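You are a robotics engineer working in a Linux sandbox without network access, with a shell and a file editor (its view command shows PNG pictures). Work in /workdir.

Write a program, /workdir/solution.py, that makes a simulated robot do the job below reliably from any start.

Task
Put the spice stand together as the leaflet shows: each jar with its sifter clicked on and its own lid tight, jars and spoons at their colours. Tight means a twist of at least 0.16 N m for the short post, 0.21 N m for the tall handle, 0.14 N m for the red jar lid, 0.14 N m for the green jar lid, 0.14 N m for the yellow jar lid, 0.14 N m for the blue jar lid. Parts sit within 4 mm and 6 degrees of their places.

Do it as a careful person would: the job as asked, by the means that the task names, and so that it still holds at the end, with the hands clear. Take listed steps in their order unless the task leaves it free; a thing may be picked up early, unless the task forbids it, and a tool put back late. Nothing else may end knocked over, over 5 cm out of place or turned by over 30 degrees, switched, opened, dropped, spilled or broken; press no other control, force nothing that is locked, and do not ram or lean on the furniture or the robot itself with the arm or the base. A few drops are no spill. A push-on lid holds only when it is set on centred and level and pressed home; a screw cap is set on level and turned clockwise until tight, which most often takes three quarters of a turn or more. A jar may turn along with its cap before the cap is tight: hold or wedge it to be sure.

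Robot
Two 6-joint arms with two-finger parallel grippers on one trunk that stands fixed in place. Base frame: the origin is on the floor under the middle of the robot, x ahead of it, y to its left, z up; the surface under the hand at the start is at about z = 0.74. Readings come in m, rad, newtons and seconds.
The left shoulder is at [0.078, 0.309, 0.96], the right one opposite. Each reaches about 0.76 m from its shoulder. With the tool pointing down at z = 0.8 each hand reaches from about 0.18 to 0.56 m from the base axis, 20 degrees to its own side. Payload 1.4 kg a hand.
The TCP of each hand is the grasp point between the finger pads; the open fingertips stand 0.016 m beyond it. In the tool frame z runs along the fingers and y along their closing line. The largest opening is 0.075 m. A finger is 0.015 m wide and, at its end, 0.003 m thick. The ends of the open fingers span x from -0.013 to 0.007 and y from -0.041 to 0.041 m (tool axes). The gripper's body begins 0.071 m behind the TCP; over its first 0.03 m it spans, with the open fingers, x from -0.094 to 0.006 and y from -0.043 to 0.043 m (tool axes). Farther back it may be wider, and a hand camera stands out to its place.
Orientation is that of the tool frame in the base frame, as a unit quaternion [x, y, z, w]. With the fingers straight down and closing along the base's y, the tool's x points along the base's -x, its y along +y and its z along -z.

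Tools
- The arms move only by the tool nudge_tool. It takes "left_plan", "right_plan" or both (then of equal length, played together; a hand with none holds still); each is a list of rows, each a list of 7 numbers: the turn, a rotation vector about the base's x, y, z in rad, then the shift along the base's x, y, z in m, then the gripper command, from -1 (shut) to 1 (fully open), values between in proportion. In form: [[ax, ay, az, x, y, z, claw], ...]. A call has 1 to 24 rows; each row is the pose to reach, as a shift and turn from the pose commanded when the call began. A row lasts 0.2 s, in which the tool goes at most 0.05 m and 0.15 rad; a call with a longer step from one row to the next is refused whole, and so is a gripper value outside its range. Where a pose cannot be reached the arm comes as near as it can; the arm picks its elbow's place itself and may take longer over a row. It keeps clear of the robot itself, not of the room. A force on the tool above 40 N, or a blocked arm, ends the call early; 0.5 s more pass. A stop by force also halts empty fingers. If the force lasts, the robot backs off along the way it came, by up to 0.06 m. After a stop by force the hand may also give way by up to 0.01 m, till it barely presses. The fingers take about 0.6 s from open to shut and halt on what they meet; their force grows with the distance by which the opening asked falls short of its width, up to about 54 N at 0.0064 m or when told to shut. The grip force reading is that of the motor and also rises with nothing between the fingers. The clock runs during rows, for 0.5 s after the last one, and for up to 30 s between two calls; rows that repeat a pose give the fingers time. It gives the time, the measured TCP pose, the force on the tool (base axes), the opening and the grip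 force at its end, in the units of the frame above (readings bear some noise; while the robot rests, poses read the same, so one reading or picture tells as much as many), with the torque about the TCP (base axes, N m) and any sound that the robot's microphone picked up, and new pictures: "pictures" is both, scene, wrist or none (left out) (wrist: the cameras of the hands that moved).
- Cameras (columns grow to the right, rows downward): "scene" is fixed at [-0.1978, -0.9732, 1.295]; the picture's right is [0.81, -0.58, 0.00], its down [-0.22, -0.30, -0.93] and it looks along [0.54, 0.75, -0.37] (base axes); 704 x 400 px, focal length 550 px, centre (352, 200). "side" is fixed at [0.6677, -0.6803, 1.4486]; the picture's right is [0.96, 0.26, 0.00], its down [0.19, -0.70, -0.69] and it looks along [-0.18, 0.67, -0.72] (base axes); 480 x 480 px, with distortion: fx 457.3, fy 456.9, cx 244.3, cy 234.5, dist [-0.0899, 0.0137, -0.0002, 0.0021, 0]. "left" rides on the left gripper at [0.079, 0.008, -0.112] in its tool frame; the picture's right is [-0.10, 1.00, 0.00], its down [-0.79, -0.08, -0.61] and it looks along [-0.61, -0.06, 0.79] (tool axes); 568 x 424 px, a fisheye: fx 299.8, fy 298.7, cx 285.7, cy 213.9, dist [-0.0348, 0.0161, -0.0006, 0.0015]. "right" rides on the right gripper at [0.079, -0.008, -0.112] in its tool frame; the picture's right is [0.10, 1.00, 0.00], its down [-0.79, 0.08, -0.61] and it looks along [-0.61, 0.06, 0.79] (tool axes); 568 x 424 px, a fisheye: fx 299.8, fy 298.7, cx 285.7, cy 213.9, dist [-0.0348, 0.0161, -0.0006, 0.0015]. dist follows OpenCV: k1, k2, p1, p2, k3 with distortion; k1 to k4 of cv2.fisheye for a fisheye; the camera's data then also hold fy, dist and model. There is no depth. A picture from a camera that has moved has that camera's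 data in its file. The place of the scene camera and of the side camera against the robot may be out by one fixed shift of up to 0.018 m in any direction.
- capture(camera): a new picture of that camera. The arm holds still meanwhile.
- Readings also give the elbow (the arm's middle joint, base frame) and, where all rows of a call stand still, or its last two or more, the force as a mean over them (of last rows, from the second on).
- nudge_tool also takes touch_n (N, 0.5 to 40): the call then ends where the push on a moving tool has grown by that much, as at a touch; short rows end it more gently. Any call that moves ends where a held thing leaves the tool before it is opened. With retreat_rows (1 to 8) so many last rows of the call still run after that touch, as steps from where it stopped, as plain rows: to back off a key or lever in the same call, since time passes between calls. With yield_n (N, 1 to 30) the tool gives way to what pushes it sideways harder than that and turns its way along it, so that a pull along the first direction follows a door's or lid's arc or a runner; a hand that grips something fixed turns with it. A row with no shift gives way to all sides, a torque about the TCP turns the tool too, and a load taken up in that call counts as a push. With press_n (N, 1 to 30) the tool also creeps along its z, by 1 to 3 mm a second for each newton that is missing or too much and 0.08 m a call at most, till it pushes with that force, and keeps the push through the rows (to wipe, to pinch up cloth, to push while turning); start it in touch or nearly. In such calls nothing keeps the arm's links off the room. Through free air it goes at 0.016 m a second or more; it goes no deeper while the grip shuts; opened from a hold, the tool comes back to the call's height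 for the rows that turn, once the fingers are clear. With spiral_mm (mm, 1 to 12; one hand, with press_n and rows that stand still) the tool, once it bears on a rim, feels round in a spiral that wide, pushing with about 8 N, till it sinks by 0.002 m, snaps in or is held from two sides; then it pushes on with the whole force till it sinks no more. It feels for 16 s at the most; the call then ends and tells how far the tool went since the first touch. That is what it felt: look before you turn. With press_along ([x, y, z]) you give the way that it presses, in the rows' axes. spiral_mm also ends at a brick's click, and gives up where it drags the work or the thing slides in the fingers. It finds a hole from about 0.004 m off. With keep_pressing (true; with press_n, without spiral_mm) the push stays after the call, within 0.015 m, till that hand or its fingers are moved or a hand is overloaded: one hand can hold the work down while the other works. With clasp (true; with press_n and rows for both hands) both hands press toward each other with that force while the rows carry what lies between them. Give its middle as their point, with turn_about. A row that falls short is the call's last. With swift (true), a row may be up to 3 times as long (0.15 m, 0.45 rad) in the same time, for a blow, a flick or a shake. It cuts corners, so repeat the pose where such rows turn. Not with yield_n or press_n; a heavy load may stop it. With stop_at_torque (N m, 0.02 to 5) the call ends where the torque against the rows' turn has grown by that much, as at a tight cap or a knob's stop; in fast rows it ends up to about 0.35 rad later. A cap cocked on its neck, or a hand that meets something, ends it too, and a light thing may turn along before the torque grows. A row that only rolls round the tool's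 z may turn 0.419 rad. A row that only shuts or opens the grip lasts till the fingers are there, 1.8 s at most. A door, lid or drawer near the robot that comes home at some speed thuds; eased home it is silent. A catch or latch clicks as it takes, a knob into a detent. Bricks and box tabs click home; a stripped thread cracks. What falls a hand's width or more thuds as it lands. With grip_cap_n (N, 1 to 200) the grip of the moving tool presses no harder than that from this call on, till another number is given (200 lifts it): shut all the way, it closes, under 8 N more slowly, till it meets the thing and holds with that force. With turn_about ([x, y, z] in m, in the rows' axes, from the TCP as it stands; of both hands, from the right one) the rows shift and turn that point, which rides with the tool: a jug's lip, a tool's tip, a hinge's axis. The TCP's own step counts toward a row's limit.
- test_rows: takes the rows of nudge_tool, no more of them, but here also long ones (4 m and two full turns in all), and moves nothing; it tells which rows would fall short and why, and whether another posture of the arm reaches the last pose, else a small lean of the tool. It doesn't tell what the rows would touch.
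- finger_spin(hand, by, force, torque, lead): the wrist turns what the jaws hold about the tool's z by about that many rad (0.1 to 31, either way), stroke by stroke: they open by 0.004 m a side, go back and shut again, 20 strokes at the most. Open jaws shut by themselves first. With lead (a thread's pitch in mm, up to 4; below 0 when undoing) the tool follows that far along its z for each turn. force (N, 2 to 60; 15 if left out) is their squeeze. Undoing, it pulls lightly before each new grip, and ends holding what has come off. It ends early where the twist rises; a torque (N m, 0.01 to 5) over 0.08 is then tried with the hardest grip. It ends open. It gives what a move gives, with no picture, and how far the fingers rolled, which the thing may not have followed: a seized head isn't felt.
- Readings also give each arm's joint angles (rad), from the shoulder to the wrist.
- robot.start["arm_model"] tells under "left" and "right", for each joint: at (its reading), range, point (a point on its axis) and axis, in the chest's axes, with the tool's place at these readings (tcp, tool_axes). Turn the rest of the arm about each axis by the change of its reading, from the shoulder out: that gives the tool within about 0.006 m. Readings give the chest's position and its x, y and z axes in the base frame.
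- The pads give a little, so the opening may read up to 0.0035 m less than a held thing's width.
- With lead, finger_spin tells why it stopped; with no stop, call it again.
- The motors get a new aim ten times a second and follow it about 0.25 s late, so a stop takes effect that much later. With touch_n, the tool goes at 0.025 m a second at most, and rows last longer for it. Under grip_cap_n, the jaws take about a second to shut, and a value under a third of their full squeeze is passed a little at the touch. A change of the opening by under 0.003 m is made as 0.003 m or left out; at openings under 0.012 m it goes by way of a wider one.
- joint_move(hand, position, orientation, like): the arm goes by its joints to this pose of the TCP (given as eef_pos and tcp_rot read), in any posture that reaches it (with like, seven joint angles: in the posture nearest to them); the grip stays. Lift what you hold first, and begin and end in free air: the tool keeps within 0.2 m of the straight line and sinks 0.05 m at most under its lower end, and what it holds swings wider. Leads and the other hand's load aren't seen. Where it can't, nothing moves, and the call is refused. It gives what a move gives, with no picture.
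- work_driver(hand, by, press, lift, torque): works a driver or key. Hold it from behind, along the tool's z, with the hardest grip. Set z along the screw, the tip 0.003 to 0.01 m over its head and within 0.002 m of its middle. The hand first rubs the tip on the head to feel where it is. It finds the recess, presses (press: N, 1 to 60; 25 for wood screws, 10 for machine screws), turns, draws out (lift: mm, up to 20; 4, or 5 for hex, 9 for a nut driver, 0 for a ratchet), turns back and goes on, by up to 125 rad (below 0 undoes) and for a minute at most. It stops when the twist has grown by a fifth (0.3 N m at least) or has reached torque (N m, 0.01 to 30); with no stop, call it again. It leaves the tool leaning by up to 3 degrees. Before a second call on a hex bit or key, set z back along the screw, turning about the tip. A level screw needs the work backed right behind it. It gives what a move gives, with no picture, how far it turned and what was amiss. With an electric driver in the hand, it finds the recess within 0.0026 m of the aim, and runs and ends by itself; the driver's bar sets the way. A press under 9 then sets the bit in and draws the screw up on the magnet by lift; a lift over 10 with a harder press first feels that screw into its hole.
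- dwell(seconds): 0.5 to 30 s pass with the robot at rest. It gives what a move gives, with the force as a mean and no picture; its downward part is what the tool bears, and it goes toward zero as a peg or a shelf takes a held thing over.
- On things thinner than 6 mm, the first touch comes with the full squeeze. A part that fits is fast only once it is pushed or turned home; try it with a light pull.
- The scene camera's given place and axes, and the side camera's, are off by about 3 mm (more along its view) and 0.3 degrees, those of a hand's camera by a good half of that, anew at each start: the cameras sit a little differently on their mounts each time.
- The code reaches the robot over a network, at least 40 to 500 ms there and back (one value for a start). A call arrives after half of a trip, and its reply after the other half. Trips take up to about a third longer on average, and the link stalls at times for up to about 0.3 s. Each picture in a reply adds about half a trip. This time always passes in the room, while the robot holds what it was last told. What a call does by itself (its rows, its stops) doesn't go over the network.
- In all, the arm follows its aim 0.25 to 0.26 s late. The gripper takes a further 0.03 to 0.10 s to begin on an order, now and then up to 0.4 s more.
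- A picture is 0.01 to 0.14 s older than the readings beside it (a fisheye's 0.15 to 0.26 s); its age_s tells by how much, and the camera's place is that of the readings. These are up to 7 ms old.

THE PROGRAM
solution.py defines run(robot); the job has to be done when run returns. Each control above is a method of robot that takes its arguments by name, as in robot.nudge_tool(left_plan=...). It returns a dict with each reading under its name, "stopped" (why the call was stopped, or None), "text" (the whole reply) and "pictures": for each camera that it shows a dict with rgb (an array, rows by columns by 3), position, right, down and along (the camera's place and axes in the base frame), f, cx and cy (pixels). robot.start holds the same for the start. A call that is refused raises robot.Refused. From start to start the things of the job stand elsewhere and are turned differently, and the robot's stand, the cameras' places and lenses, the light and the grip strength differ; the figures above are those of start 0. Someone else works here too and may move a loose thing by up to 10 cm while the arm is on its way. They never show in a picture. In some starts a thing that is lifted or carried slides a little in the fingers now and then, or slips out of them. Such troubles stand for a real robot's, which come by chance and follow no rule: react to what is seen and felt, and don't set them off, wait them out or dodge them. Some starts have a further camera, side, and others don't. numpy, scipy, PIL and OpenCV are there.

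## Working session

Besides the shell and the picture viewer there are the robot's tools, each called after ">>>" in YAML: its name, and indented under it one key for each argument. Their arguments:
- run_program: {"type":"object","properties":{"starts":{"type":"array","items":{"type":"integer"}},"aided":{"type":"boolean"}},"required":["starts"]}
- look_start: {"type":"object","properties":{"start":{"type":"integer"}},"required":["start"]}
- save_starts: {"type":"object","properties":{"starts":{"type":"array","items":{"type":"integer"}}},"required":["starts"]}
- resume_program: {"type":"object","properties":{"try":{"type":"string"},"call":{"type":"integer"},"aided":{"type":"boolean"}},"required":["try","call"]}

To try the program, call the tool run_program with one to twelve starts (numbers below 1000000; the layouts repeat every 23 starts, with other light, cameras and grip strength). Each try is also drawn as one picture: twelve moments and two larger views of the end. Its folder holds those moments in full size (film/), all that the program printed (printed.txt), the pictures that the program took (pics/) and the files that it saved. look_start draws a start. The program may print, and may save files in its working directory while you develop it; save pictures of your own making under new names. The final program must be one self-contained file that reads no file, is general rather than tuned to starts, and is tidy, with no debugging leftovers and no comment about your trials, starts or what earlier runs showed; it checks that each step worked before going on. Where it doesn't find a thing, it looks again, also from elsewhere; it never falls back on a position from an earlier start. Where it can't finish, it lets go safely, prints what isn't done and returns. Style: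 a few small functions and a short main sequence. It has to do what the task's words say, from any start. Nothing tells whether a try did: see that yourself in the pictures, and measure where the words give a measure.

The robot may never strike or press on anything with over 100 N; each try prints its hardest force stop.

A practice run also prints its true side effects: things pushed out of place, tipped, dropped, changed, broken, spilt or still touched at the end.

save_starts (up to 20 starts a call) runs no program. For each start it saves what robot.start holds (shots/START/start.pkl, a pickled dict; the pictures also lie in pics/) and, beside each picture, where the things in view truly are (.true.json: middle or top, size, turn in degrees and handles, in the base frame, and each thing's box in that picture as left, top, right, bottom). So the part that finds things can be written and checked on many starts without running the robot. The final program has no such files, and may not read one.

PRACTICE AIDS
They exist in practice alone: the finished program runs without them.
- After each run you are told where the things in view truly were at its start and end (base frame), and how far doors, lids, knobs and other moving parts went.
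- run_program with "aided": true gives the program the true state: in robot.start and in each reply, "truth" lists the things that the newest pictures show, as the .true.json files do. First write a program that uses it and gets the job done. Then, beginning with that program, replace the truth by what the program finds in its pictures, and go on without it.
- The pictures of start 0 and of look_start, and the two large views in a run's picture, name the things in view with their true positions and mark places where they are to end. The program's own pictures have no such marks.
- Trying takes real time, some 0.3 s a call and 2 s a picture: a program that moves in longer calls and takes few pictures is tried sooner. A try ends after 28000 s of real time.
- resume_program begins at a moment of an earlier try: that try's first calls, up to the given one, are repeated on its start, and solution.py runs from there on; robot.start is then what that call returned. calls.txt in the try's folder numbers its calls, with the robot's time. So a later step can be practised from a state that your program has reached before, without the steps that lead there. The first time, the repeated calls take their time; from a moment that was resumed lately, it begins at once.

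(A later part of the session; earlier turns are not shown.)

```bash
cd /workdir && cat src/e_arm.py; cat dev/hook.py; cat dev/t_way.py
```

```text
# ---------------------------------------------------------------- moving an arm

GIVE = 1.13 / np.array([80, 80, 80, 10, 10, 10])            # rad between a joint and its aim for each N m
DRAG = np.array([5, 16, 9, 8, 9, 6]) / 1000                 # rad by which a moving motor trails its aim
BACKLASH = np.array([2.5, 0.9, 0.3, 0.3, 1.3, 0.7]) / 1000  # rad by which a moving link trails its motor
OPEN = 75 * MM


class Trouble(Exception):
    """A step did not go as planned."""


def stride(A, B):
    """The way from one pose to another, in the longest rows that the robot takes."""
    return np.maximum(norm(B[..., :3, 3] - A[..., :3, 3]) / 0.045, norm(rotvec(inv(A) @ B)) / 0.135)


def between(A, B, count):
    """Poses on the straight line from A to B."""
    share = np.arange(1, count + 1)[:, None] / count
    return frame(A[:3, :3] @ turn(share * rotvec(inv(A) @ B)), A[:3, 3] + share * (B - A)[:3, 3])


class Arm:
    """One arm. Its true joint angles differ from the readings q by the backlash and by the calibration in error."""
    parent = None

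    def __init__(self, robot, hand):
        self.robot, self.hand, self.side = robot, hand, 1 if hand == "left" else -1
        self.error, self.lean, self.seen_at = np.zeros(24), np.zeros(6), np.full(6, 9.0)
        self.q, self.bias, self.opening, self.load = None, np.zeros(6), OPEN, None
        self.width, self.origin, self.snapped = 0, None, False
        self.read(robot.start)
        self.aim = self.q

    def read(self, reply):
        q = np.delete(reply[self.hand + "_joint angles"], 2)
        point = fk(self.side, q)[:3, 3]
        J = jacobian(self.side, q, point)
        q = q + J.T @ np.linalg.solve(J @ J.T + 0.15 ** 2 * np.eye(3), reply[self.hand + "_eef_pos"] - point)
        if self.q is not None:
            self.lean = np.clip(self.lean + (q - self.q) / BACKLASH, -1, 1)
        self.q, self.gap, self.reply = q, reply[self.hand + "_finger_gap"], reply
        self.snapped |= any(line.startswith("heard") and "snap" in line for line in reply["text"].splitlines())

    def fade(self, q):
        return np.exp(-norm(q - self.seen_at) / 0.4)

    def slack(self, q):
        """How the calibration changes the joint angles in this posture."""
        lever = jacobian(self.side, q, apply(fk(self.side, q), np.array([-0.04, 0, -0.1])))[2]
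        return np.hstack([np.eye(6), np.diag(lever), np.eye(6) * self.fade(q)])

    def offset(self, q):
        return self.slack(q) @ self.error[:18]

    @property
    def joints(self):
        return self.q - self.lean * BACKLASH + self.offset(self.q)

    @property
    def pose(self):
        return fk(self.side, self.joints)

    def reset(self):
        """Makes the joints aim at where they are."""
        pose = fk(self.side, self.q)
        try:
            self.read(self.robot.joint_move(hand=self.hand, position=pose[:3, 3].tolist(),
                                            orientation=Rotation.from_matrix(pose[:3, :3]).as_quat().tolist(),
                                            like=np.insert(self.q, 2, 0).tolist()))
            self.aim = ik(self.side, pose)[0]
        except self.robot.Refused:
            self.aim = self.q

    def send(self, aims, openings=None, pictures="none", **options):
        """Plays the joints' aims as rows. Gives the reason for a stop, if there was one."""
        rows, last = [], self.aim
        for q, opening in zip(np.clip(aims, *LIMITS.T), openings or [self.opening] * len(aims)):
            count = int(1.1 * stride(fk(self.side, last), fk(self.side, q)) + 1)
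            rows += [[*step, 2 * opening / OPEN - 1] for step in np.linspace(last, q, count + 1)[1:]]
            last, self.opening = q, opening
        for batch in np.array_split(rows, (len(rows) + 23) // 24):
            start, poses = fk(self.side, self.aim), fk(self.side, batch[:, :6])
            plan = np.c_[rotvec(poses[:, :3, :3] @ start[:3, :3].T), (poses - start)[:, :3, 3], batch[:, 6]]
            self.read(self.robot.nudge_tool(**{self.hand + "_plan": plan.tolist()}, pictures=pictures, **options))
            if reason := self.reply["stopped"] or "out of reach" * ("out of reach" in self.reply["text"]):
                self.reset()
                return reason
            self.aim = batch[-1, :6]
        return None

    def aims(self, path, pace=np.inf):
        """Aims that lead the joints along a path, ahead of them by their friction and backlash."""
        aims, last, lean = [], self.joints, self.lean
        for q in path:
            lean = np.clip(lean + (q - last) / 0.0007, -1, 1)
            lead = lean * (DRAG + BACKLASH) + self.bias - self.offset(q - self.error[:6])
            count = int(stride(fk(self.side, last), fk(self.side, q)) / pace + 1)
            aims += list(np.linspace(last, q, count + 1)[1:] + lead)
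            last = q
        return aims

    def drive(self, path, pace=0.9):
        """Goes through free air along a path of the joints, and learns by how much it falls short."""
        aims = self.aims(path, pace)
        if self.send(aims + aims[-1:]):
            raise Trouble(f"the {self.hand} arm was stopped")
        self.bias = np.clip(self.bias + 0.4 * (path[-1] - self.joints), -0.04, 0.04)

    def glide(self, pose, pace=0.5):
        """Goes straight to a pose."""
        start = self.pose
        self.drive(ik(self.side, between(start, pose, int(stride(start, pose) / 0.4 + 1)))[0], pace)

    def settle(self, pose, point=np.zeros(3), within=0.8 * MM):
        """Glides to a pose, and tries again till a point of the tool frame stands where it should."""
        for k in range(9):
            self.glide(pose, 0.3)
            if norm((apply(self.pose, point) - apply(pose, point)) * [1, 1, 0.4]) < within + (k / 8) ** 2 * 4 * MM:
                return
        raise Trouble(f"the {self.hand} hand does not get where it should")

    def push(self, poses, forces, point=np.zeros(3), pace=0.25, **options):
        """Goes through poses in touch with something, bearing on it with forces at a point of the tool frame."""
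        forces = np.broadcast_to(forces, (len(poses), 3))
        path = ik(self.side, np.array(poses))[0]
        aims = [aim + GIVE * (force @ jacobian(self.side, q, apply(pose, point)))
                for aim, q, pose, force in zip(self.aims(path), path, poses, forces)]
        count = int(stride(fk(self.side, self.aim), fk(self.side, aims[0])) / pace + 1)
        return self.send([*np.linspace(self.aim, aims[0], count + 1)[1:], *aims[1:], aims[-1]], **options)

    @property
    def force(self):
        return np.array(self.reply[self.hand + "_force"])

    def moment(self, axis):
        """The torque that the hand meets about an upright axis through this point."""
        return self.reply[self.hand + "_moment"][2] + np.cross(self.pose[:3, 3] - axis, self.force)[2]

    def relax(self):
        """Stops bearing on anything."""
        self.send([self.q + self.bias] * 2)

    def jaws(self, opening, force=None):
        self.opening = opening
        self.send([self.aim] * 3, **({"grip_cap_n": force} if force else {}))

    def picture(self):
        self.send([self.aim], pictures="wrist")
        return View(self, self.reply["pictures"][self.hand])
"""development only: logging, overlays, checkpoints"""
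import os,pickle,time,sys
import sol
from sol import *
cv2.setNumThreads(1)
np.set_printoptions(precision=1,suppress=True,linewidth=200)
class Counted:
    def __init__(s,robot,n=0): s._r=robot; s.Refused=robot.Refused; s.start=robot.start; s.n=n; s.last=robot.start; s.truth=robot.start.get('truth'); s.t=robot.start['time_s']
    def __getattr__(s,name):
        if name.startswith('_'): raise AttributeError(name)
        def call(**kw):
            if time.time()-T0>LIMIT: log('GAVE UP for time'); raise TimeoutError
            t0=time.time(); r=getattr(s._r,name)(**kw); CLOCK['pic' if r.get('pictures') else 'move']+=time.time()-t0; s.n+=1; s.last=r; s.t=r.get('time_s',s.t)
            if r.get('truth') and r.get('pictures'): s.truth=r['truth']
            extra=[l for l in r['text'].split('\n') if l and not l.startswith(('left_','right_','chest','time_s','left j','right j')) and 'picture' not in l and 'stops so far' not in l and 'camera' not in l]
            if extra or r['stopped']: log('  robot:',r['stopped'] or '',*[l[:200] for l in extra if l not in str(r['stopped'])])
            return r
        return call
LIMIT=3*3600; ROBOT=None; CLOCK={'pic':0,'move':0}; T0=time.time()
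import resource
def clock(): return 'real %.0f cpu %.0f pics %.0f moves %.0f MB %.0f'%(time.time()-T0,time.process_time(),CLOCK['pic'],CLOCK['move'],resource.getrusage(0).ru_maxrss/1024)
def log(*a): print(f'[{ROBOT.n} {ROBOT.t:.0f}s]',*a,flush=True)
def overlay(sc,v,sup,zoom=1.5):
    im=cv2.resize(v.rgb[...,::-1],None,fx=zoom,fy=zoom,interpolation=cv2.INTER_CUBIC)
    for p in sup:
        o=Outline(v,p,p.pose,sc.rods(but=p))
        if not len(o): continue
        off,f=o.edges()
        for u,g in zip(o.pixels,f&(abs(off)<1.3)): cv2.circle(im,tuple(((u+.5)*zoom*8-4).astype(int).tolist()),7,(255,255,0) if g else (255,0,255),-1,shift=3)
        cv2.putText(im,'%.2f'%sup[p],tuple((o.pixels.mean(0)*zoom).astype(int).tolist()),0,.4,(0,0,0),1)
    return im
_absorb=Scene.absorb
def absorb(self,view,first=None):
    before=first.pose if first is not None and first.found else None
    sup=_absorb(self,view,first); os.makedirs('v',exist_ok=True)
    if first is not None or VERBOSE:
        im=overlay(self,view,sup); cv2.putText(im,f'{ROBOT.n} {first.name if first else ""}',(5,20),0,.7,(0,0,255),2)
        cv2.imwrite(f'v/{ROBOT.n:04d}.jpg',im,[1,85])
        if before is not None: log('  look',first.name,'%.2f'%sup.get(first,-1),'moved',(first.pose-before)[:3,3]*1e3,'%.1fdeg'%np.degrees(np.arccos(min(1,first.pose[:3,2]@before[:3,2]))),'low:',*[f'{p.name} {s:.2f}' for p,s in sup.items() if s<.5 and p is not first])
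    return sup
VERBOSE=False
Scene.absorb=absorb
def checkpoint(cell,tag):
    rb=cell.robot; cell.robot=None
    keep=[(a.robot,a.reply) for a in cell.arms]
    for a in cell.arms: a.robot=a.reply=None
    pickle.dump((cell,ROBOT.n),open(f'ck_{tag}.pkl','wb'))
    for a,(r,p) in zip(cell.arms,keep): a.robot,a.reply=r,p
    cell.robot=rb
def begin(robot,ck=None):
    global ROBOT
    if ck:
        cell,n=pickle.load(open(f'/workdir/runs/{ck}.pkl','rb')); ROBOT=Counted(robot,n)
        for a in cell.arms: a.robot=ROBOT; a.read(robot.start)
        cell.__class__=Job; cell.robot=ROBOT; cell.suspects=set(); cell.fresh=set()
        for p in cell.scene.all: p.shape=Shape(p.kind,p.colour); p.__dict__.setdefault('evidence',1)
        return cell
    ROBOT=Counted(robot); return Job(ROBOT)
def truth(name):
    return [t for t in (ROBOT.truth or []) if name in t['name']]
def describe(m):
    g=grips(m.part.kind,m.part.colour); T=m.part.pose@m.tool; ac=lambda c:np.degrees(np.arccos(min(1,c)))
    return '%s %s %s t%.0f p%.0f i%.0f -> %s %s'%(m.arm.hand[0],m.part.name,'PULL' if m.grip is None else 'h%.0f'%(g.points[m.grip][2]*1e3),ac(-m.tool[2,2])*np.sign(m.tool[2,0]),ac(-T[2,2]),np.degrees(np.arcsin(abs(T[2,1]))),'up' if m.goal[2,2]>.7 else 'lying',m.goal[:2,3].round(2).tolist())
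def exerted(arm,at,moved=0):
    """force and torque about the point at, from the joints' deflection"""
    w=np.linalg.solve(screws(arm.side,arm.q).T,STIFFNESS*(arm.aim-arm.q-arm.bias-DRAG*moved))
    return w[3:],w[:3]-np.cross(at,w[3:])
def rel(arm,seat):
    D=inv(seat)@arm.load.pose; return 'at %s tilt %.1f'%(D[:3,3]*1e3,np.degrees(np.arccos(min(1,D[2,2]))))
_put_away=Job.put_away
def put_away(self,arm): log('PUT AWAY',arm.load.name); _put_away(self,arm)
Job.put_away=put_away
_settle=Arm.settle
def settle(self,pose,point=np.zeros(3),*a,**kw):
    n=ROBOT.n; _settle(self,pose,point,*a,**kw); log('  settle',ROBOT.n-n,(apply(self.pose,point)-apply(pose,point))*1e3,'bias',self.bias*1e3,'spare %.2f'%ik(self.side,pose)[1])
Arm.settle=settle
def rims(sc,v,p):
    """median miss (mm, outward) of each rim and flank of a part"""
    o=Outline(v,p,p.pose,sc.rods(but=p),400); off,f=o.edges(5.); J=np.einsum('mi,mij->mj',o.normal,o.slope)[:,3:]; mm=off/norm(J)*1e3
    flank=abs(o.rows[:,5])>.5; key=np.c_[norm(o.rows[:,:2])*1e3,np.where(flank,-1,o.rows[:,2]*1e3),np.where(flank,np.sign(o.normal[:,0]),np.where(abs(J[:,2])>.4*norm(J),np.sign(J[:,2]),0))].round()
    return ' | '.join('r%d z%d %+d: %.1f (%d/%d)'%(*k,np.median(mm[m&f]) if (m&f).any() else 9,(m&f).sum(),m.sum()) for k in np.unique(key,axis=0) for m in [(key==k).all(1)] if m.sum()>2)
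def orbit(c,arm,p,views):
    for yaw,pitch,roll,d in views:
        h=np.arctan2(*(p.middle-shoulder(arm.side))[1::-1])+yaw; T=tool_pose(p.middle,h,pitch,roll)@shift(-d*Z)
        if ik(arm.side,T)[1]<.05: log('no',yaw,pitch,roll); continue
        c.travel(arm,T); v=arm.picture(); c.scene.absorb(v,p); print('   ',rims(c.scene,v,p))
_push=Arm.push
def push(self,poses,force,*a,**kw):
    why=_push(self,poses,force,*a,**kw); T=poses[-1]; pt=self.load.local[:3,3] if self.load else np.zeros(3)
    if self.load: log('  push at',(inv(self.load.place)@self.load.pose)[:3,3]*1e3,'F',self.reply[self.hand+'_force'])
    else: log('  push',np.atleast_2d(force)[-1].round(0),'off',(apply(self.pose,pt)-apply(T,pt))*1e3,'rot',np.degrees(rotvec(self.pose@inv(T))),'F',self.reply[self.hand+'_force'],'Mz %.2f'%self.reply[self.hand+'_moment'][2],'axis %.2f'%self.moment(apply(self.pose,a[0] if a else pt)))
    return why
Arm.push=push
def brief(*names):
    return ' '.join('%s %s z%s yaw %s tilt %s;'%(t['name'],t['centre'][:2],t['foot_top_z'],t['yaw'],t['tilt']) for n in names for t in truth(n))
_find=Scene.find
def find(self,part,views,area,*a):
    e,pose=_find(self,part,views,area,*a); m=apply(pose,part.height/2*Z)
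    if part.kind in('post','handle') or part.parent or e<.45: log('  find',part.name,'%.2f'%e,m[:2].round(3).tolist(),'axis %.0f'%np.degrees(np.arctan2(pose[1,2],pose[0,2])) if pose[2,2]<.7 else 'up',len(views))
    return e,pose
Scene.find=find

_next=Job.next_move
def next_move(self,part):
    m,last=_next(self,part); last and log('MOVE',describe(m)); return m,last
Job.next_move=next_move
_stroke=Planner.stroke
def stroke(self,part,*a):
    s=_stroke(self,part,*a)
    if part.seated: log('STROKE',part.name,s.arm.hand,'span %.0f tilt %.0f cost %.1f'%(np.degrees(s.span),np.degrees(np.arccos(min(1,-s.tool[2,2]))),s.cost))
    return s
Planner.stroke=stroke
_mount=Job.mount
def mount(self,part):
    log('MOUNT',part.name,clock())
    if CHECK: checkpoint(self,'%04d'%ROBOT.n)
    try: _mount(self,part)
    except (Trouble,self.robot.Refused) as e: raise
    log('DONE',part.name)
Job.mount=mount
CHECK=True
sol.print=lambda *a: log('TROUBLE',*a)
_jaws=Arm.jaws
def jaws(self,opening,force=None):
    _jaws(self,opening,force)
    if opening==0: log('  grip %.1f F %.0f'%(self.gap*1e3,self.reply[self.hand+'_grasp_force']))
Arm.jaws=jaws
_search=Cell.search
def search(self):
    log('SEARCH'); _search(self); log('  lost:',[p.name for p in self.scene.all if not p.found])
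Cell.search=search
_sits=Fitter.sits
def sits(self,arm,part,height):
    ok=_sits(self,arm,part,height)
    m=inv(part.seat)@part.local; log('CONFIRM',part.name,m[:3,3]*1e3,'tilt %.1f'%np.degrees(np.arccos(min(1,m[2,2]))),'' if ok else 'BAD'); return ok
Fitter.sits=sits
_carry=Cell.carry_out
def carry_out(self,m): log('CARRY',describe(m)); _carry(self,m)
Cell.carry_out=carry_out
_wander=Way.wander
def wander(self):
    t=time.time(); c=_wander(self); log('  wander',c and len(c),'%.1fs'%(time.time()-t)); return c
Way.wander=wander
def whole(robot,ck=None,steps=7,extra=None):
    """the job, from a checkpoint on; ends at the first part that is given up"""
    job=begin(robot,ck)
    if not ck: job.attempt(job.survey); log('SURVEY',[p.name for p in job.scene.all if not p.found],*['%s %.2f'%(p.kind,p.evidence) for p in job.scene.all],clock()); checkpoint(job,'%04ds'%ROBOT.n)
    if extra: job.attempt(extra,job)
    if steps and not job.scene.post.seated: job.attempt(job.berth)
    for step in job.scene.steps[:steps]:
        if not all(p.done for p in step) and not job.complete(step): log('GAVE UP',*[p.name for p in step if not p.done]); break
    job.leave(); log('END',clock())
START=int(os.getcwd().split('start')[-1]) if 'start' in os.getcwd() else -1

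import builtins,io
_out=[]
def quiet(fn):
    """keeps the log in log.txt, so that the tool's reply stays short"""
    def run(robot):
        f=open('log.txt','w'); old=sys.stdout; sys.stdout=f
        try: fn(robot)
        except TimeoutError: pass
        finally: sys.stdout=old; f.close(); print(*[l[:110] for l in open('log.txt') if 'TROUBLE' in l or 'GAVE' in l or 'END' in l][-12:],sep='')
    return run

def true_skew(part):
    t,p=truth(part.colour+' measuring'),truth('holder plate')
    return 'true %.0f tilt %s'%((p[0]['yaw']+180+90*COLOURS.index(part.colour)-t[0]['yaw']+180)%360-180,t[0]['tilt']) if t and p else ''
_close=Cell.close_views
def close_views(self,part):
    views=_close(self,part)
    if part.kind=='spoon':
        rb=self.robot; self.robot=None; keep=[(a.robot,a.reply) for a in self.arms]
        for a in self.arms: a.robot=a.reply=None
        pickle.dump((self,part,views,true_skew(part)),open('sp_%04d.pkl'%ROBOT.n,'wb'))
        for a,(r,p) in zip(self.arms,keep): a.robot,a.reply=r,p
        self.robot=rb
    return views
Cell.close_views=close_views
_stands=Fitter.stands
def stands(self,part):
    ok=_stands(self,part); m=inv(part.seat)@part.local
    log('STANDS',part.name,m[:3,3]*1e3,'tilt %.1f skew %.1f'%(np.degrees(np.arccos(min(1,m[2,2]))),part.skew/DEG),true_skew(part),'' if ok else 'BAD'); return ok
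Fitter.stands=stands
_swivel=Planner.swivel
def swivel(self,part):
    s=_swivel(self,part); log('SWIVEL',part.name,s.arm.hand,'width %.0f span %.0f tilt %.0f cost %.1f'%(s.width*1e3,s.span/DEG,np.degrees(np.arccos(min(1,-s.tool[2,2]))),s.cost)); return s
Planner.swivel=swivel
_let_go=Cell.let_go
def let_go(self,arm,width):
    _let_go(self,arm,width)
    for p in self.scene.spoons:
        if p.socketed and not p.done and norm(p.middle-arm.pose[:3,3])<.13: log('  let go',p.name,'skew %.1f'%(p.skew/DEG))
Cell.let_go=let_go
"""dry run that saves the state at each planning failure to /tmp/fail_LAYOUT_K.pkl"""
import sys; sys.path[:0]=['/workdir/dev','/workdir']
from t_dry import *
import t_dry,traceback
K=[0]; S=['']
def dump(kind,*obj):
    job=JOB[0]; rb=job.robot; job.robot=None; keep=[(a.robot,a.reply) for a in job.arms]
    for a in job.arms: a.robot=a.reply=None
    pickle.dump((job,*obj),open(f'/tmp/fail/{S[0]}_{K[0]}_{kind}.pkl','wb')); K[0]+=1
    job.robot=rb
    for a,(r,p) in zip(job.arms,keep): a.robot,a.reply=r,p
JOB=[None]; _att=Job.attempt
def att(self,*a): JOB[0]=self; return _att(self,*a)
Job.attempt=att
_way=Way.path
def way(self):
    try: return _way(self)
    except Trouble:
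        if K[0]<4: dump('way',self.arm,self.ends[1],[f.name for f in traceback.extract_stack()][-7:-1])
        raise
Way.path=way
_wander=Way.wander
def wander(self):
    t=time.time(); c=_wander(self); OUT.append('~%s/%.1fs'%(c and len(c),time.time()-t)); return c
Way.wander=wander
_nm=Job.next_move
def nm(self,part):
    try: return _nm(self,part)
    except Trouble:
        if self.planner.whim==0: dump('move',part)
        raise
Job.next_move=nm
_b=Planner.berth
def b(self):
    m=_b(self)
    if m is None and self.whim==0: dump('berth')
    return m
Planner.berth=b
_send=Arm.send
def send(self,aims,*a,**k):
    n=len(OUT); _send(self,aims,*a,**k)
    if len(OUT)>n: OUT[-1]='BODY(%s,%.0f)'%('>'.join(f.name for f in traceback.extract_stack()[-6:-1]),1e3*own_gap(self.side,*arm_balls(self.side,np.array(aims),self.opening)).min())
Arm.send=send
import os; os.makedirs('/tmp/fail',exist_ok=True)
for s in sys.argv[1:]: S[0]=s; K[0]=0; dry(s)
```

```bash
cd /workdir && cat dev/t_dry.py; ls dev; ls runs | tail -30; grep -n -E "CARRY|MOVE|TROUBLE|GAVE" runs/053_start142/log.txt | head -60
```

```text
"""the whole job on a kinematic stand-in, without pictures. Arguments: layouts (truth scenes) or checkpoints"""
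import sys,time,pickle; sys.path[:0]=['/workdir/dev','/workdir']
import sol
from t_plan import *
OUT=[]; rnd=np.random.default_rng(0)
sol.DRAG=np.zeros(6); sol.BACKLASH=np.full(6,1e-9); sol.print=lambda *a: OUT.append('!!'+str(a[0]).replace('the ',''))
def send(self,aims,openings=None,pictures='none',**o):
    aims=np.clip(aims,*LIMITS.T); self.q=self.aim=aims[-1]
    if openings: self.opening=openings[-1]
    if own_gap(self.side,*arm_balls(self.side,aims,self.opening)).min()<-.003: OUT.append('BODY')
Arm.send=send; Arm.reset=lambda s:None
_push=Arm.push
def push(self,poses,forces,*a,**k):
    _push(self,poses,forces,*a,**k); self.q=self.aim=np.clip(ik(self.side,poses[-1])[0]-self.offset(self.q),*LIMITS.T); self.snapped|=bool(np.min(forces)<-26); self.n=getattr(self,'n',0)+1
Arm.push=push; Arm.force=np.zeros(3); Arm.moment=lambda s,a:.5*(s.n>4)
def jaws(self,o,f=None): self.opening=o; self.gap=o or getattr(self,'w',0)
Arm.jaws=jaws
_reach=Cell.reach_for
def reach(self,arm,part,tool,width): arm.w=width; arm.n=0; _reach(self,arm,part,tool,width)
Cell.reach_for=reach
def look(self,arm,part,unseen=0): self.fresh.add(part); return 1.
Cell.look=look
def search(self):
    self.stale=False; self.tour()
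    for p in self.scene.all: p.evidence=1
Cell.search=search; Arm.picture=lambda s:None
_pick=Cell.pick
def pick(self,m):
    _pick(self,m); a=m.arm; a.load.local=twist(rnd.normal(size=6)*[.005,.025,.005,.0007,0,.0007])@a.load.local
Cell.pick=pick
Fitter.probe=lambda s,arm,over,sp: arm.glide(over(FITS[arm.load.kind].rest*Z)) or True
def sits(s,arm,part,h):
    if h==3*MM: part.local=part.seat.copy()
    return True
Fitter.sits=sits
def stands(s,part):
    part.local=part.seat@about(Z,np.angle(complex(*part.local[:2,0]))); return True
Fitter.stands=stands
_swivel=Planner.swivel
def swivel(self,part):
    s=_swivel(self,part); OUT.append('{%s%.0f of %.0f w%.0f t%.0f}'%(s.arm.hand[0],s.span/DEG,part.skew/DEG,s.width*1e3,np.arccos(min(1,-s.tool[2,2]))/DEG)); return s
Planner.swivel=swivel
def desc(m,last=False): return '%s:%s PULL p%.0f'%(m.arm.hand[0],m.part.name,np.degrees(np.arccos(-(m.part.pose@m.tool)[2,2]))) if m.grip is None else describe(m,last)+('%s'%m.goal[:2,3].round(2) if m.part.kind=='base' else '')
_carry=Cell.carry_out
def carry(self,m): OUT.append(desc(m)); _carry(self,m)
Cell.carry_out=carry
_next=Job.next_move
def nxt(self,part):
    m,last=_next(self,part)
    if last and V and (m.part.pose@m.tool)[2,2]>-.75: OUT.append(desc(m,True))
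    return m,last
Job.next_move=nxt
_stroke=Planner.stroke
def stroke(self,part,*a):
    s=_stroke(self,part,*a)
    if part.seated and not a: OUT.append('(%s%.0f/%.0f)'%(s.arm.hand[0],s.span/DEG,np.arccos(min(1,-s.tool[2,2]))/DEG))
    return s
Planner.stroke=stroke
V=False
def dry(s):
    global rnd; OUT.clear(); t0=time.time()
    if s.isdigit():
        rnd=np.random.default_rng(int(s)); job=truth_job(int(s)%23,(1,int(s)//23%2))
        for a in job.arms: a.error[:6]=rnd.normal(size=6)*ARM_SPREAD[:6]
    else:
        job=pickle.load(open(f'/workdir/runs/{s}.pkl','rb'))[0]; job.fresh=set()
    job.robot=type('R',(),{'Refused':ZeroDivisionError}); job.stale=False
    for a in job.arms: a.bias*=0
    for p in job.scene.all: p.evidence=1; p.shape=Shape(p.kind,p.colour); p.done|=p.lost and p.kind in('sifter','spoon')
    if not job.scene.post.seated: job.attempt(job.berth)
    for step in job.scene.steps:
        OUT.append("|")
        if not all(p.done for p in step) and not job.complete(step): break
    job.attempt(job.park)
    out=[o for k,o in enumerate(OUT) if k==0 or o!=OUT[k-1]]
    print(s,*out,'MISSING' if (m:=[p.name for st in job.scene.steps for p in st if not p.done]) else '',*m,'%.0fs'%(time.time()-t0),flush=True)
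if __name__=='__main__':
    for s in sys.argv[1:]: dry(s)
__pycache__
core.py
crop.py
dry_all.sh
ed.py
exp.py
hook.py
kin.py
lg.sh
logger.py
measure0.py
measure1.py
measure2.py
measure3.py
p1.pkl
pk.py
pks.py
replay.py
sheet.py
sol.py
stats.py
stats2.py
stats3.py
stats4.py
t_all.py
t_armshape.py
t_berth.py
t_bluelid.py
t_body.py
t_cache.py
t_cover.py
t_dry.py
t_exam.py
t_face.py
t_find.py
t_map.py
t_plan.py
t_rank.py
t_replay.py
t_servo.py
t_servo2.py
t_servo3.py
t_servo4.py
t_shade.py
t_shape.py
t_shelf.py
t_shelf2.py
t_spoon.py
t_stand.py
t_top.py
t_upset.py
t_way.py
t_wood.py
t_wood2.py
t_yaw.py
tight.py
tight2.py
vis0.py
wrapper.py
046_start93
046_start94
046_start96
046_start99
049_start115
049_start118
049_start120
049_start121
049_start124
049_start126
049_start129
049_start131
049_start132
049_start134
049_start135
049_start137
051_start132
052_start132
053_start138
053_start139
053_start140
053_start141
053_start142
053_start143
053_start144
053_start145
053_start146
053_start147
053_start148
053_start149
19:[56 145s] CARRY l sifter h5 t-0 p0 i0 -> up [0.54, 0.18]
30:[77 189s] CARRY r sifter h5 t-0 p0 i0 -> up [0.27, -0.0]
41:[101 238s] CARRY l sifter h5 t-0 p0 i0 -> up [0.54, 0.23]
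52:[124 284s] CARRY l base h23 t-0 p0 i0 -> up [0.41, 0.04]
68:[174 387s] CARRY r red lid h12 t-40 p40 i0 -> up [0.56, 0.03]
81:[198 445s] CARRY r yellow jar h64 t-24 p24 i0 -> up [0.46, -0.1]
91:[217 479s] CARRY r green lid PULL t-67 p67 i53 -> up [0.71, -0.05]
106:[268 588s] CARRY r green lid PULL t-67 p67 i53 -> up [0.71, -0.04]
120:[318 696s] CARRY r red lid h12 t-40 p40 i0 -> up [0.58, -0.03]
134:[347 759s] CARRY r yellow spoon h58 t76 p13 i0 -> lying [0.56, -0.2]
146:[374 821s] CARRY l blue spoon h58 t-90 p0 i0 -> lying [0.28, 0.23]
158:[397 863s] CARRY l blue jar h64 t-55 p54 i1 -> up [0.58, -0.11]
169:[418 910s] CARRY l post h53 t-105 p56 i55 -> lying [0.31, 0.16]
180:[440 957s] TROUBLE the fingers missed the post
188:[490 1068s] CARRY l post h53 t-105 p61 i60 -> lying [0.3, 0.17]
199:[510 1120s] TROUBLE the fingers missed the post
207:[562 1236s] TROUBLE no hand can bring the post to its place
211:[598 1309s] TROUBLE no hand can bring the post to its place
213:[600 1314s] TROUBLE no hand can bring the post to its place
215:[602 1317s] TROUBLE no hand can bring the post to its place
219:[640 1390s] TROUBLE no hand can bring the post to its place
221:[642 1394s] TROUBLE no hand can bring the post to its place
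223:[644 1400s] TROUBLE no hand can bring the post to its place
225:[646 1403s] TROUBLE no hand can bring the post to its place
229:[683 1474s] TROUBLE no hand can bring the post to its place
231:[685 1479s] TROUBLE no hand can bring the post to its place
233:[687 1482s] TROUBLE no hand can bring the post to its place
237:[725 1561s] TROUBLE no hand can bring the post to its place
238:[725 1561s] GAVE UP post
```

```bash
cd /workdir && grep -n -E "CARRY|MOVE|TROUBLE|GAVE" runs/046_start96/log.txt | head -50; sed -n 85,122p runs/053_start142/log.txt | cut -c1-220; sed -n 166,200p runs/053_start142/log.txt | cut -c1-220
```

```text
14:[56 142s] CARRY l sifter h5 t-0 p0 i0 -> up [0.54, 0.17]
25:[76 176s] CARRY l sifter h5 t-0 p0 i0 -> up [0.27, -0.0]
36:[97 214s] CARRY l sifter h5 t-0 p0 i0 -> up [0.54, 0.22]
47:[121 254s] CARRY l base h23 t-0 p0 i0 -> up [0.41, 0.04]
61:[173 354s] CARRY r red lid h12 t-40 p40 i0 -> up [0.56, 0.03]
74:[202 420s] CARRY r yellow jar h64 t-24 p24 i0 -> up [0.46, -0.1]
84:[220 453s] CARRY r green lid PULL t-67 p67 i53 -> up [0.71, -0.05]
97:[269 555s] CARRY r green lid PULL t-67 p67 i53 -> up [0.71, -0.06]
107:[284 592s] CARRY r green lid PULL t45 p45 i43 -> up [0.67, -0.07]
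116:[298 619s] CARRY r yellow spoon h58 t76 p13 i0 -> lying [0.56, -0.2]
128:[326 685s] CARRY l blue spoon h58 t-90 p0 i0 -> lying [0.32, 0.13]
140:[347 723s] CARRY l blue jar h64 t-55 p54 i0 -> up [0.58, -0.1]
151:[367 766s] CARRY l post h53 t-105 p61 i60 -> lying [0.24, 0.17]
167:[396 828s] MOVE r post h21 t44 p46 i0 -> up [0.42, 0.03]
253:[537 1124s] MOVE l plate h16 t-0 p0 i0 -> up [0.43, 0.03]
273:[565 1175s] MOVE l handle h84 t65 p26 i15 -> up [0.42, 0.03]
400:[748 1501s] MOVE l red jar h86 t-24 p23 i0 -> up [0.47, 0.04]
421:[776 1548s] MOVE r blue jar h64 t-35 p33 i0 -> up [0.43, -0.02]
442:[807 1600s] MOVE l green jar h64 t-35 p35 i0 -> up [0.42, 0.08]
464:[836 1655s] MOVE r yellow jar h64 t-0 p1 i0 -> up [0.37, 0.03]
485:[866 1711s] MOVE l sifter h5 t-0 p0 i0 -> up [0.37, 0.03]
511:[903 1779s] MOVE r sifter h5 t-20 p20 i0 -> up [0.43, -0.02]
536:[942 1846s] MOVE l sifter h5 t-10 p10 i0 -> up [0.42, 0.08]
562:[981 1909s] MOVE l sifter h5 t-20 p20 i0 -> up [0.47, 0.04]
588:[1014 1963s] MOVE r yellow lid h12 t-10 p10 i0 -> up [0.37, 0.03]
689:[1170 2243s] MOVE r blue lid h12 t-30 p29 i0 -> up [0.43, -0.02]
764:[1307 2486s] MOVE r green lid h12 t-48 p47 i0 -> up [0.42, 0.08]
829:[1410 2695s] MOVE l red lid h12 t-40 p40 i1 -> up [0.47, 0.04]
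910:[1533 2909s] CARRY r yellow spoon h58 t76 p12 i0 -> lying [0.49, -0.11]
914:[1549 2932s] TROUBLE the right hand does not get where it should
916:[1552 2934s] CARRY r yellow spoon h58 t76 p12 i0 -> lying [0.49, -0.09]
927:[1574 2967s] MOVE l yellow spoon h58 t-76 p19 i15 -> up [0.37, 0.08]
954:[1616 3034s] MOVE r blue spoon h58 t62 p28 i0 -> up [0.38, -0.02]
978:[1650 3096s] MOVE r red spoon h58 t-69 p16 i0 -> up [0.47, -0.01]
1002:[1683 3151s] MOVE l green spoon h58 t-76 p11 i0 -> up [0.47, 0.08]
[205 461s]   grip 44.9 F 26
[207 464s]   look yellow jar 0.77 moved [-1.7  0.1 -0.3] 0.7deg low:
[209 468s]   look yellow jar 0.83 moved [-0.5 -0.1 -0.1] 0.2deg low:
[211 470s]   look yellow jar 0.86 moved [ 0.2 -0.3 -0.5] 0.2deg low:
[213 473s]   push at [-213.  -279.    26.5] F [-0.2, -1.2, 5.5]
[217 479s]   look yellow jar 0.79 moved [ 0.5 -0.6 -0. ] 0.1deg low:
[217 479s] CARRY r green lid PULL t-67 p67 i53 -> up [0.71, -0.05]
[218 484s]   grip 0.0 F 0
[220 490s]   look green lid 1.00 moved [ 0.  0. -0.] 0.0deg low:
[222 494s]   look blue jar 0.76 moved [-0.1 -0.  -0. ] 0.1deg low:
[224 500s]   look green lid 0.97 moved [-0.1 -0.   0. ] 0.0deg low:
[225 502s]   settle 1 [ 1.1 -0.5  2.1] bias [ 0.8 -0.9 -2.8  1.7  1.5  2.7] spare 0.11
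[226 503s]   look green lid 0.00 moved [0. 0. 0.] 0.0deg low: blue jar 0.22
[227 505s]   push [-0. -0. -3.] off [-2.1  3.4  0.1] rot [0.1 0.3 0.5] F [-10.9, -4.1, 8.0] Mz 0.03 axis 0.03
[228 509s]   push [-1. -1. -3.] off [ -9.8   2.9 -16. ] rot [-0.5  2.6  1.2] F [2.8, 1.5, 1.2] Mz -0.01 axis -0.01
[232 514s]   look green lid 0.10 moved [0. 0. 0.] 0.0deg low:
[232 514s] SEARCH
[232 514s]   wander 2 0.0s
[268 588s]   find green lid 0.53 [0.761, -0.022] up 16
[268 588s]   find red lid 0.86 [0.552, 0.037] up 16
[268 588s]   lost: []
[268 588s] CARRY r green lid PULL t-67 p67 i53 -> up [0.71, -0.04]
[269 596s]   grip 0.0 F 11
[271 601s]   look green lid 0.32 moved [0. 0. 0.] 0.0deg low:
[273 606s]   look blue jar 0.78 moved [-0. -0. -0.] 0.1deg low: green lid 0.40
[275 612s]   look green lid 0.21 moved [ 0.  0. -0.] 0.0deg low:
[276 614s]   settle 1 [0.5 0.4 2.1] bias [ 0.7  0.6 -2.  -3.1  1.4  3. ] spare 0.08
[277 615s]   look green lid 0.00 moved [0. 0. 0.] 0.0deg low: blue jar 0.18
[278 617s]   push [-0. -0. -3.] off [ -5.5  -3.3 -12.1] rot [-0.7  2.5 -0.1] F [-7.2, -2.5, 7.7] Mz -0.03 axis -0.03
[279 621s]   push [-1. -1. -3.] off [-4.7  6.  -4.2] rot [0.3 0.7 1.3] F [6.2, 4.1, -0.2] Mz -0.05 axis -0.05
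[283 627s]   look green lid 0.20 moved [ 0.  0. -0.] 0.0deg low:
[283 627s] SEARCH
[283 627s]   wander 2 0.0s
[318 696s]   find green lid 0.89 [0.794, -0.039] up 16
[318 696s]   lost: []
[318 696s] CARRY r red lid h12 t-40 p40 i0 -> up [0.58, -0.03]
[320 705s]   look red lid 0.98 moved [-0.  0. -0.] 0.0deg low:
[322 710s]   look yellow jar 0.63 moved [ 0.2  0.1 -0.1] 0.0deg low:
[412 901s]   look blue jar 0.88 moved [-1.  -0.3 -0.8] 0.2deg low:
[414 904s]   push at [-150.3 -303.2   25.8] F [-2.6, 2.1, 4.5]
[418 910s]   look blue jar 0.83 moved [-0.2  0.1  0.1] 0.1deg low:
[418 910s] CARRY l post h53 t-105 p56 i55 -> lying [0.31, 0.16]
[420 924s]   look post 0.68 moved [ 0.  0. -0.] 0.0deg low:
[422 930s]   look blue jar 0.75 moved [ 0.6 -0.2 -0. ] 0.1deg low:
[425 938s]   look post 0.76 moved [-0.  0. -0.] 0.1deg low:
[427 940s]   look post 0.73 moved [-0.  0. -0.] 0.0deg low:
[428 942s]   settle 1 [ 0.6 -0.3  1.7] bias [-2.5  2.1 -5.1  4.4 -3.1 -2.9] spare 0.31
[433 948s]   settle 4 [ 0.  -0.2 -0.5] bias [ 0.1 -0.4 -4.4  5.3 -0.3 -1.2] spare 0.24
[434 949s]   look post 0.70 moved [ 0. -0.  0.] 0.0deg low:
[438 954s]   settle 3 [-0.5  0.2 -1.1] bias [ 0.7  2.6 -4.7  4.7  2.9 -0.6] spare 0.23
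[439 956s]   grip 0.0 F 5
[440 957s]   grip 0.0 F 5
[440 957s] TROUBLE the fingers missed the post
[445 963s] SEARCH
[490 1068s]   find post 0.39 [0.768, 0.039] axis 71 3
[490 1068s]   look post 0.70 moved [0.4 0.2 0. ] 1.5deg low:
[490 1068s]   look post 0.67 moved [ 0.2 -0.1 -0. ] 0.0deg low:
[490 1068s]   look post 0.72 moved [-0.1 -0.2 -0. ] 0.1deg low:
[490 1068s]   lost: []
[490 1068s] MOUNT post real 1634 cpu 114 pics 390 moves 1107 MB 265
[490 1068s] CARRY l post h53 t-105 p61 i60 -> lying [0.3, 0.17]
[493 1088s]   look post 0.65 moved [ 0.1  0.1 -0. ] 0.2deg low:
[496 1096s]   look blue jar 0.73 moved [-0.  0. -0.] 0.0deg low:
[499 1106s]   look post 0.74 moved [-0.   0.1 -0. ] 0.2deg low:
[501 1108s]   look post 0.75 moved [-0.1  0.1 -0. ] 0.1deg low:
[502 1109s]   settle 1 [0.1 0.3 0.4] bias [-0.5  0.6 -0.9  1.2  0.3  0.8] spare 0.22
[504 1112s]   settle 1 [ 0.6 -0.5  0.6] bias [-0.6 -1.5  3.6 -0.6  0.6 -0.1] spare 0.11
[505 1113s]   look post 0.76 moved [-0.1  0.1  0. ] 0.1deg low:
[508 1117s]   settle 2 [ 0.7 -0.2  0.9] bias [ -0.   -9.1  22.5 -10.5   0.5   0.2] spare 0.09
[509 1119s]   grip 0.0 F 31
[510 1120s]   grip 0.0 F 31
[510 1120s] TROUBLE the fingers missed the post
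[516 1127s] SEARCH
```

>>> look_start:
  start: 4

```text
time_s: 0.0
left_eef_pos: [0.3079, 0.1376, 0.9813]
left_tcp_rot: [0.001, 1.0, 0.002, 0.008]
left_force: [-0.4, -0.1, 0.2]
left_moment: [0.03, 0.0, 0.01]
left_finger_gap: 0.075
left_grasp_force: 0.0
left_joint angles: [0.513, 0.225, 0.0, 1.566, 1.339, 1.583, 0.511]
left_elbow: [0.129, 0.2611, 1.217]
right_eef_pos: [0.3035, -0.1388, 0.9907]
right_tcp_rot: [0.0, 1.0, 0.006, 0.001]
right_force: [-0.1, 0.1, -0.1]
right_moment: [-0.03, -0.01, 0.0]
right_finger_gap: 0.075
right_grasp_force: 0.1
right_joint angles: [0.506, 0.215, 0.0, 1.545, 1.375, 1.56, 0.506]
right_elbow: [0.1271, -0.263, 1.2179]
chest position: [0.0003, -0.0001, 0.9601]
chest axes: [[1.0, 0.0, 0.0], [0.0, 1.0, 0.0], [0.0, 0.0, 1.0]]
pictures: runs/054_start4/pics/000_scene.png, runs/054_start4/pics/000_right.png, runs/054_start4/pics/000_left.png, runs/054_start4/pics/000_side.png
```

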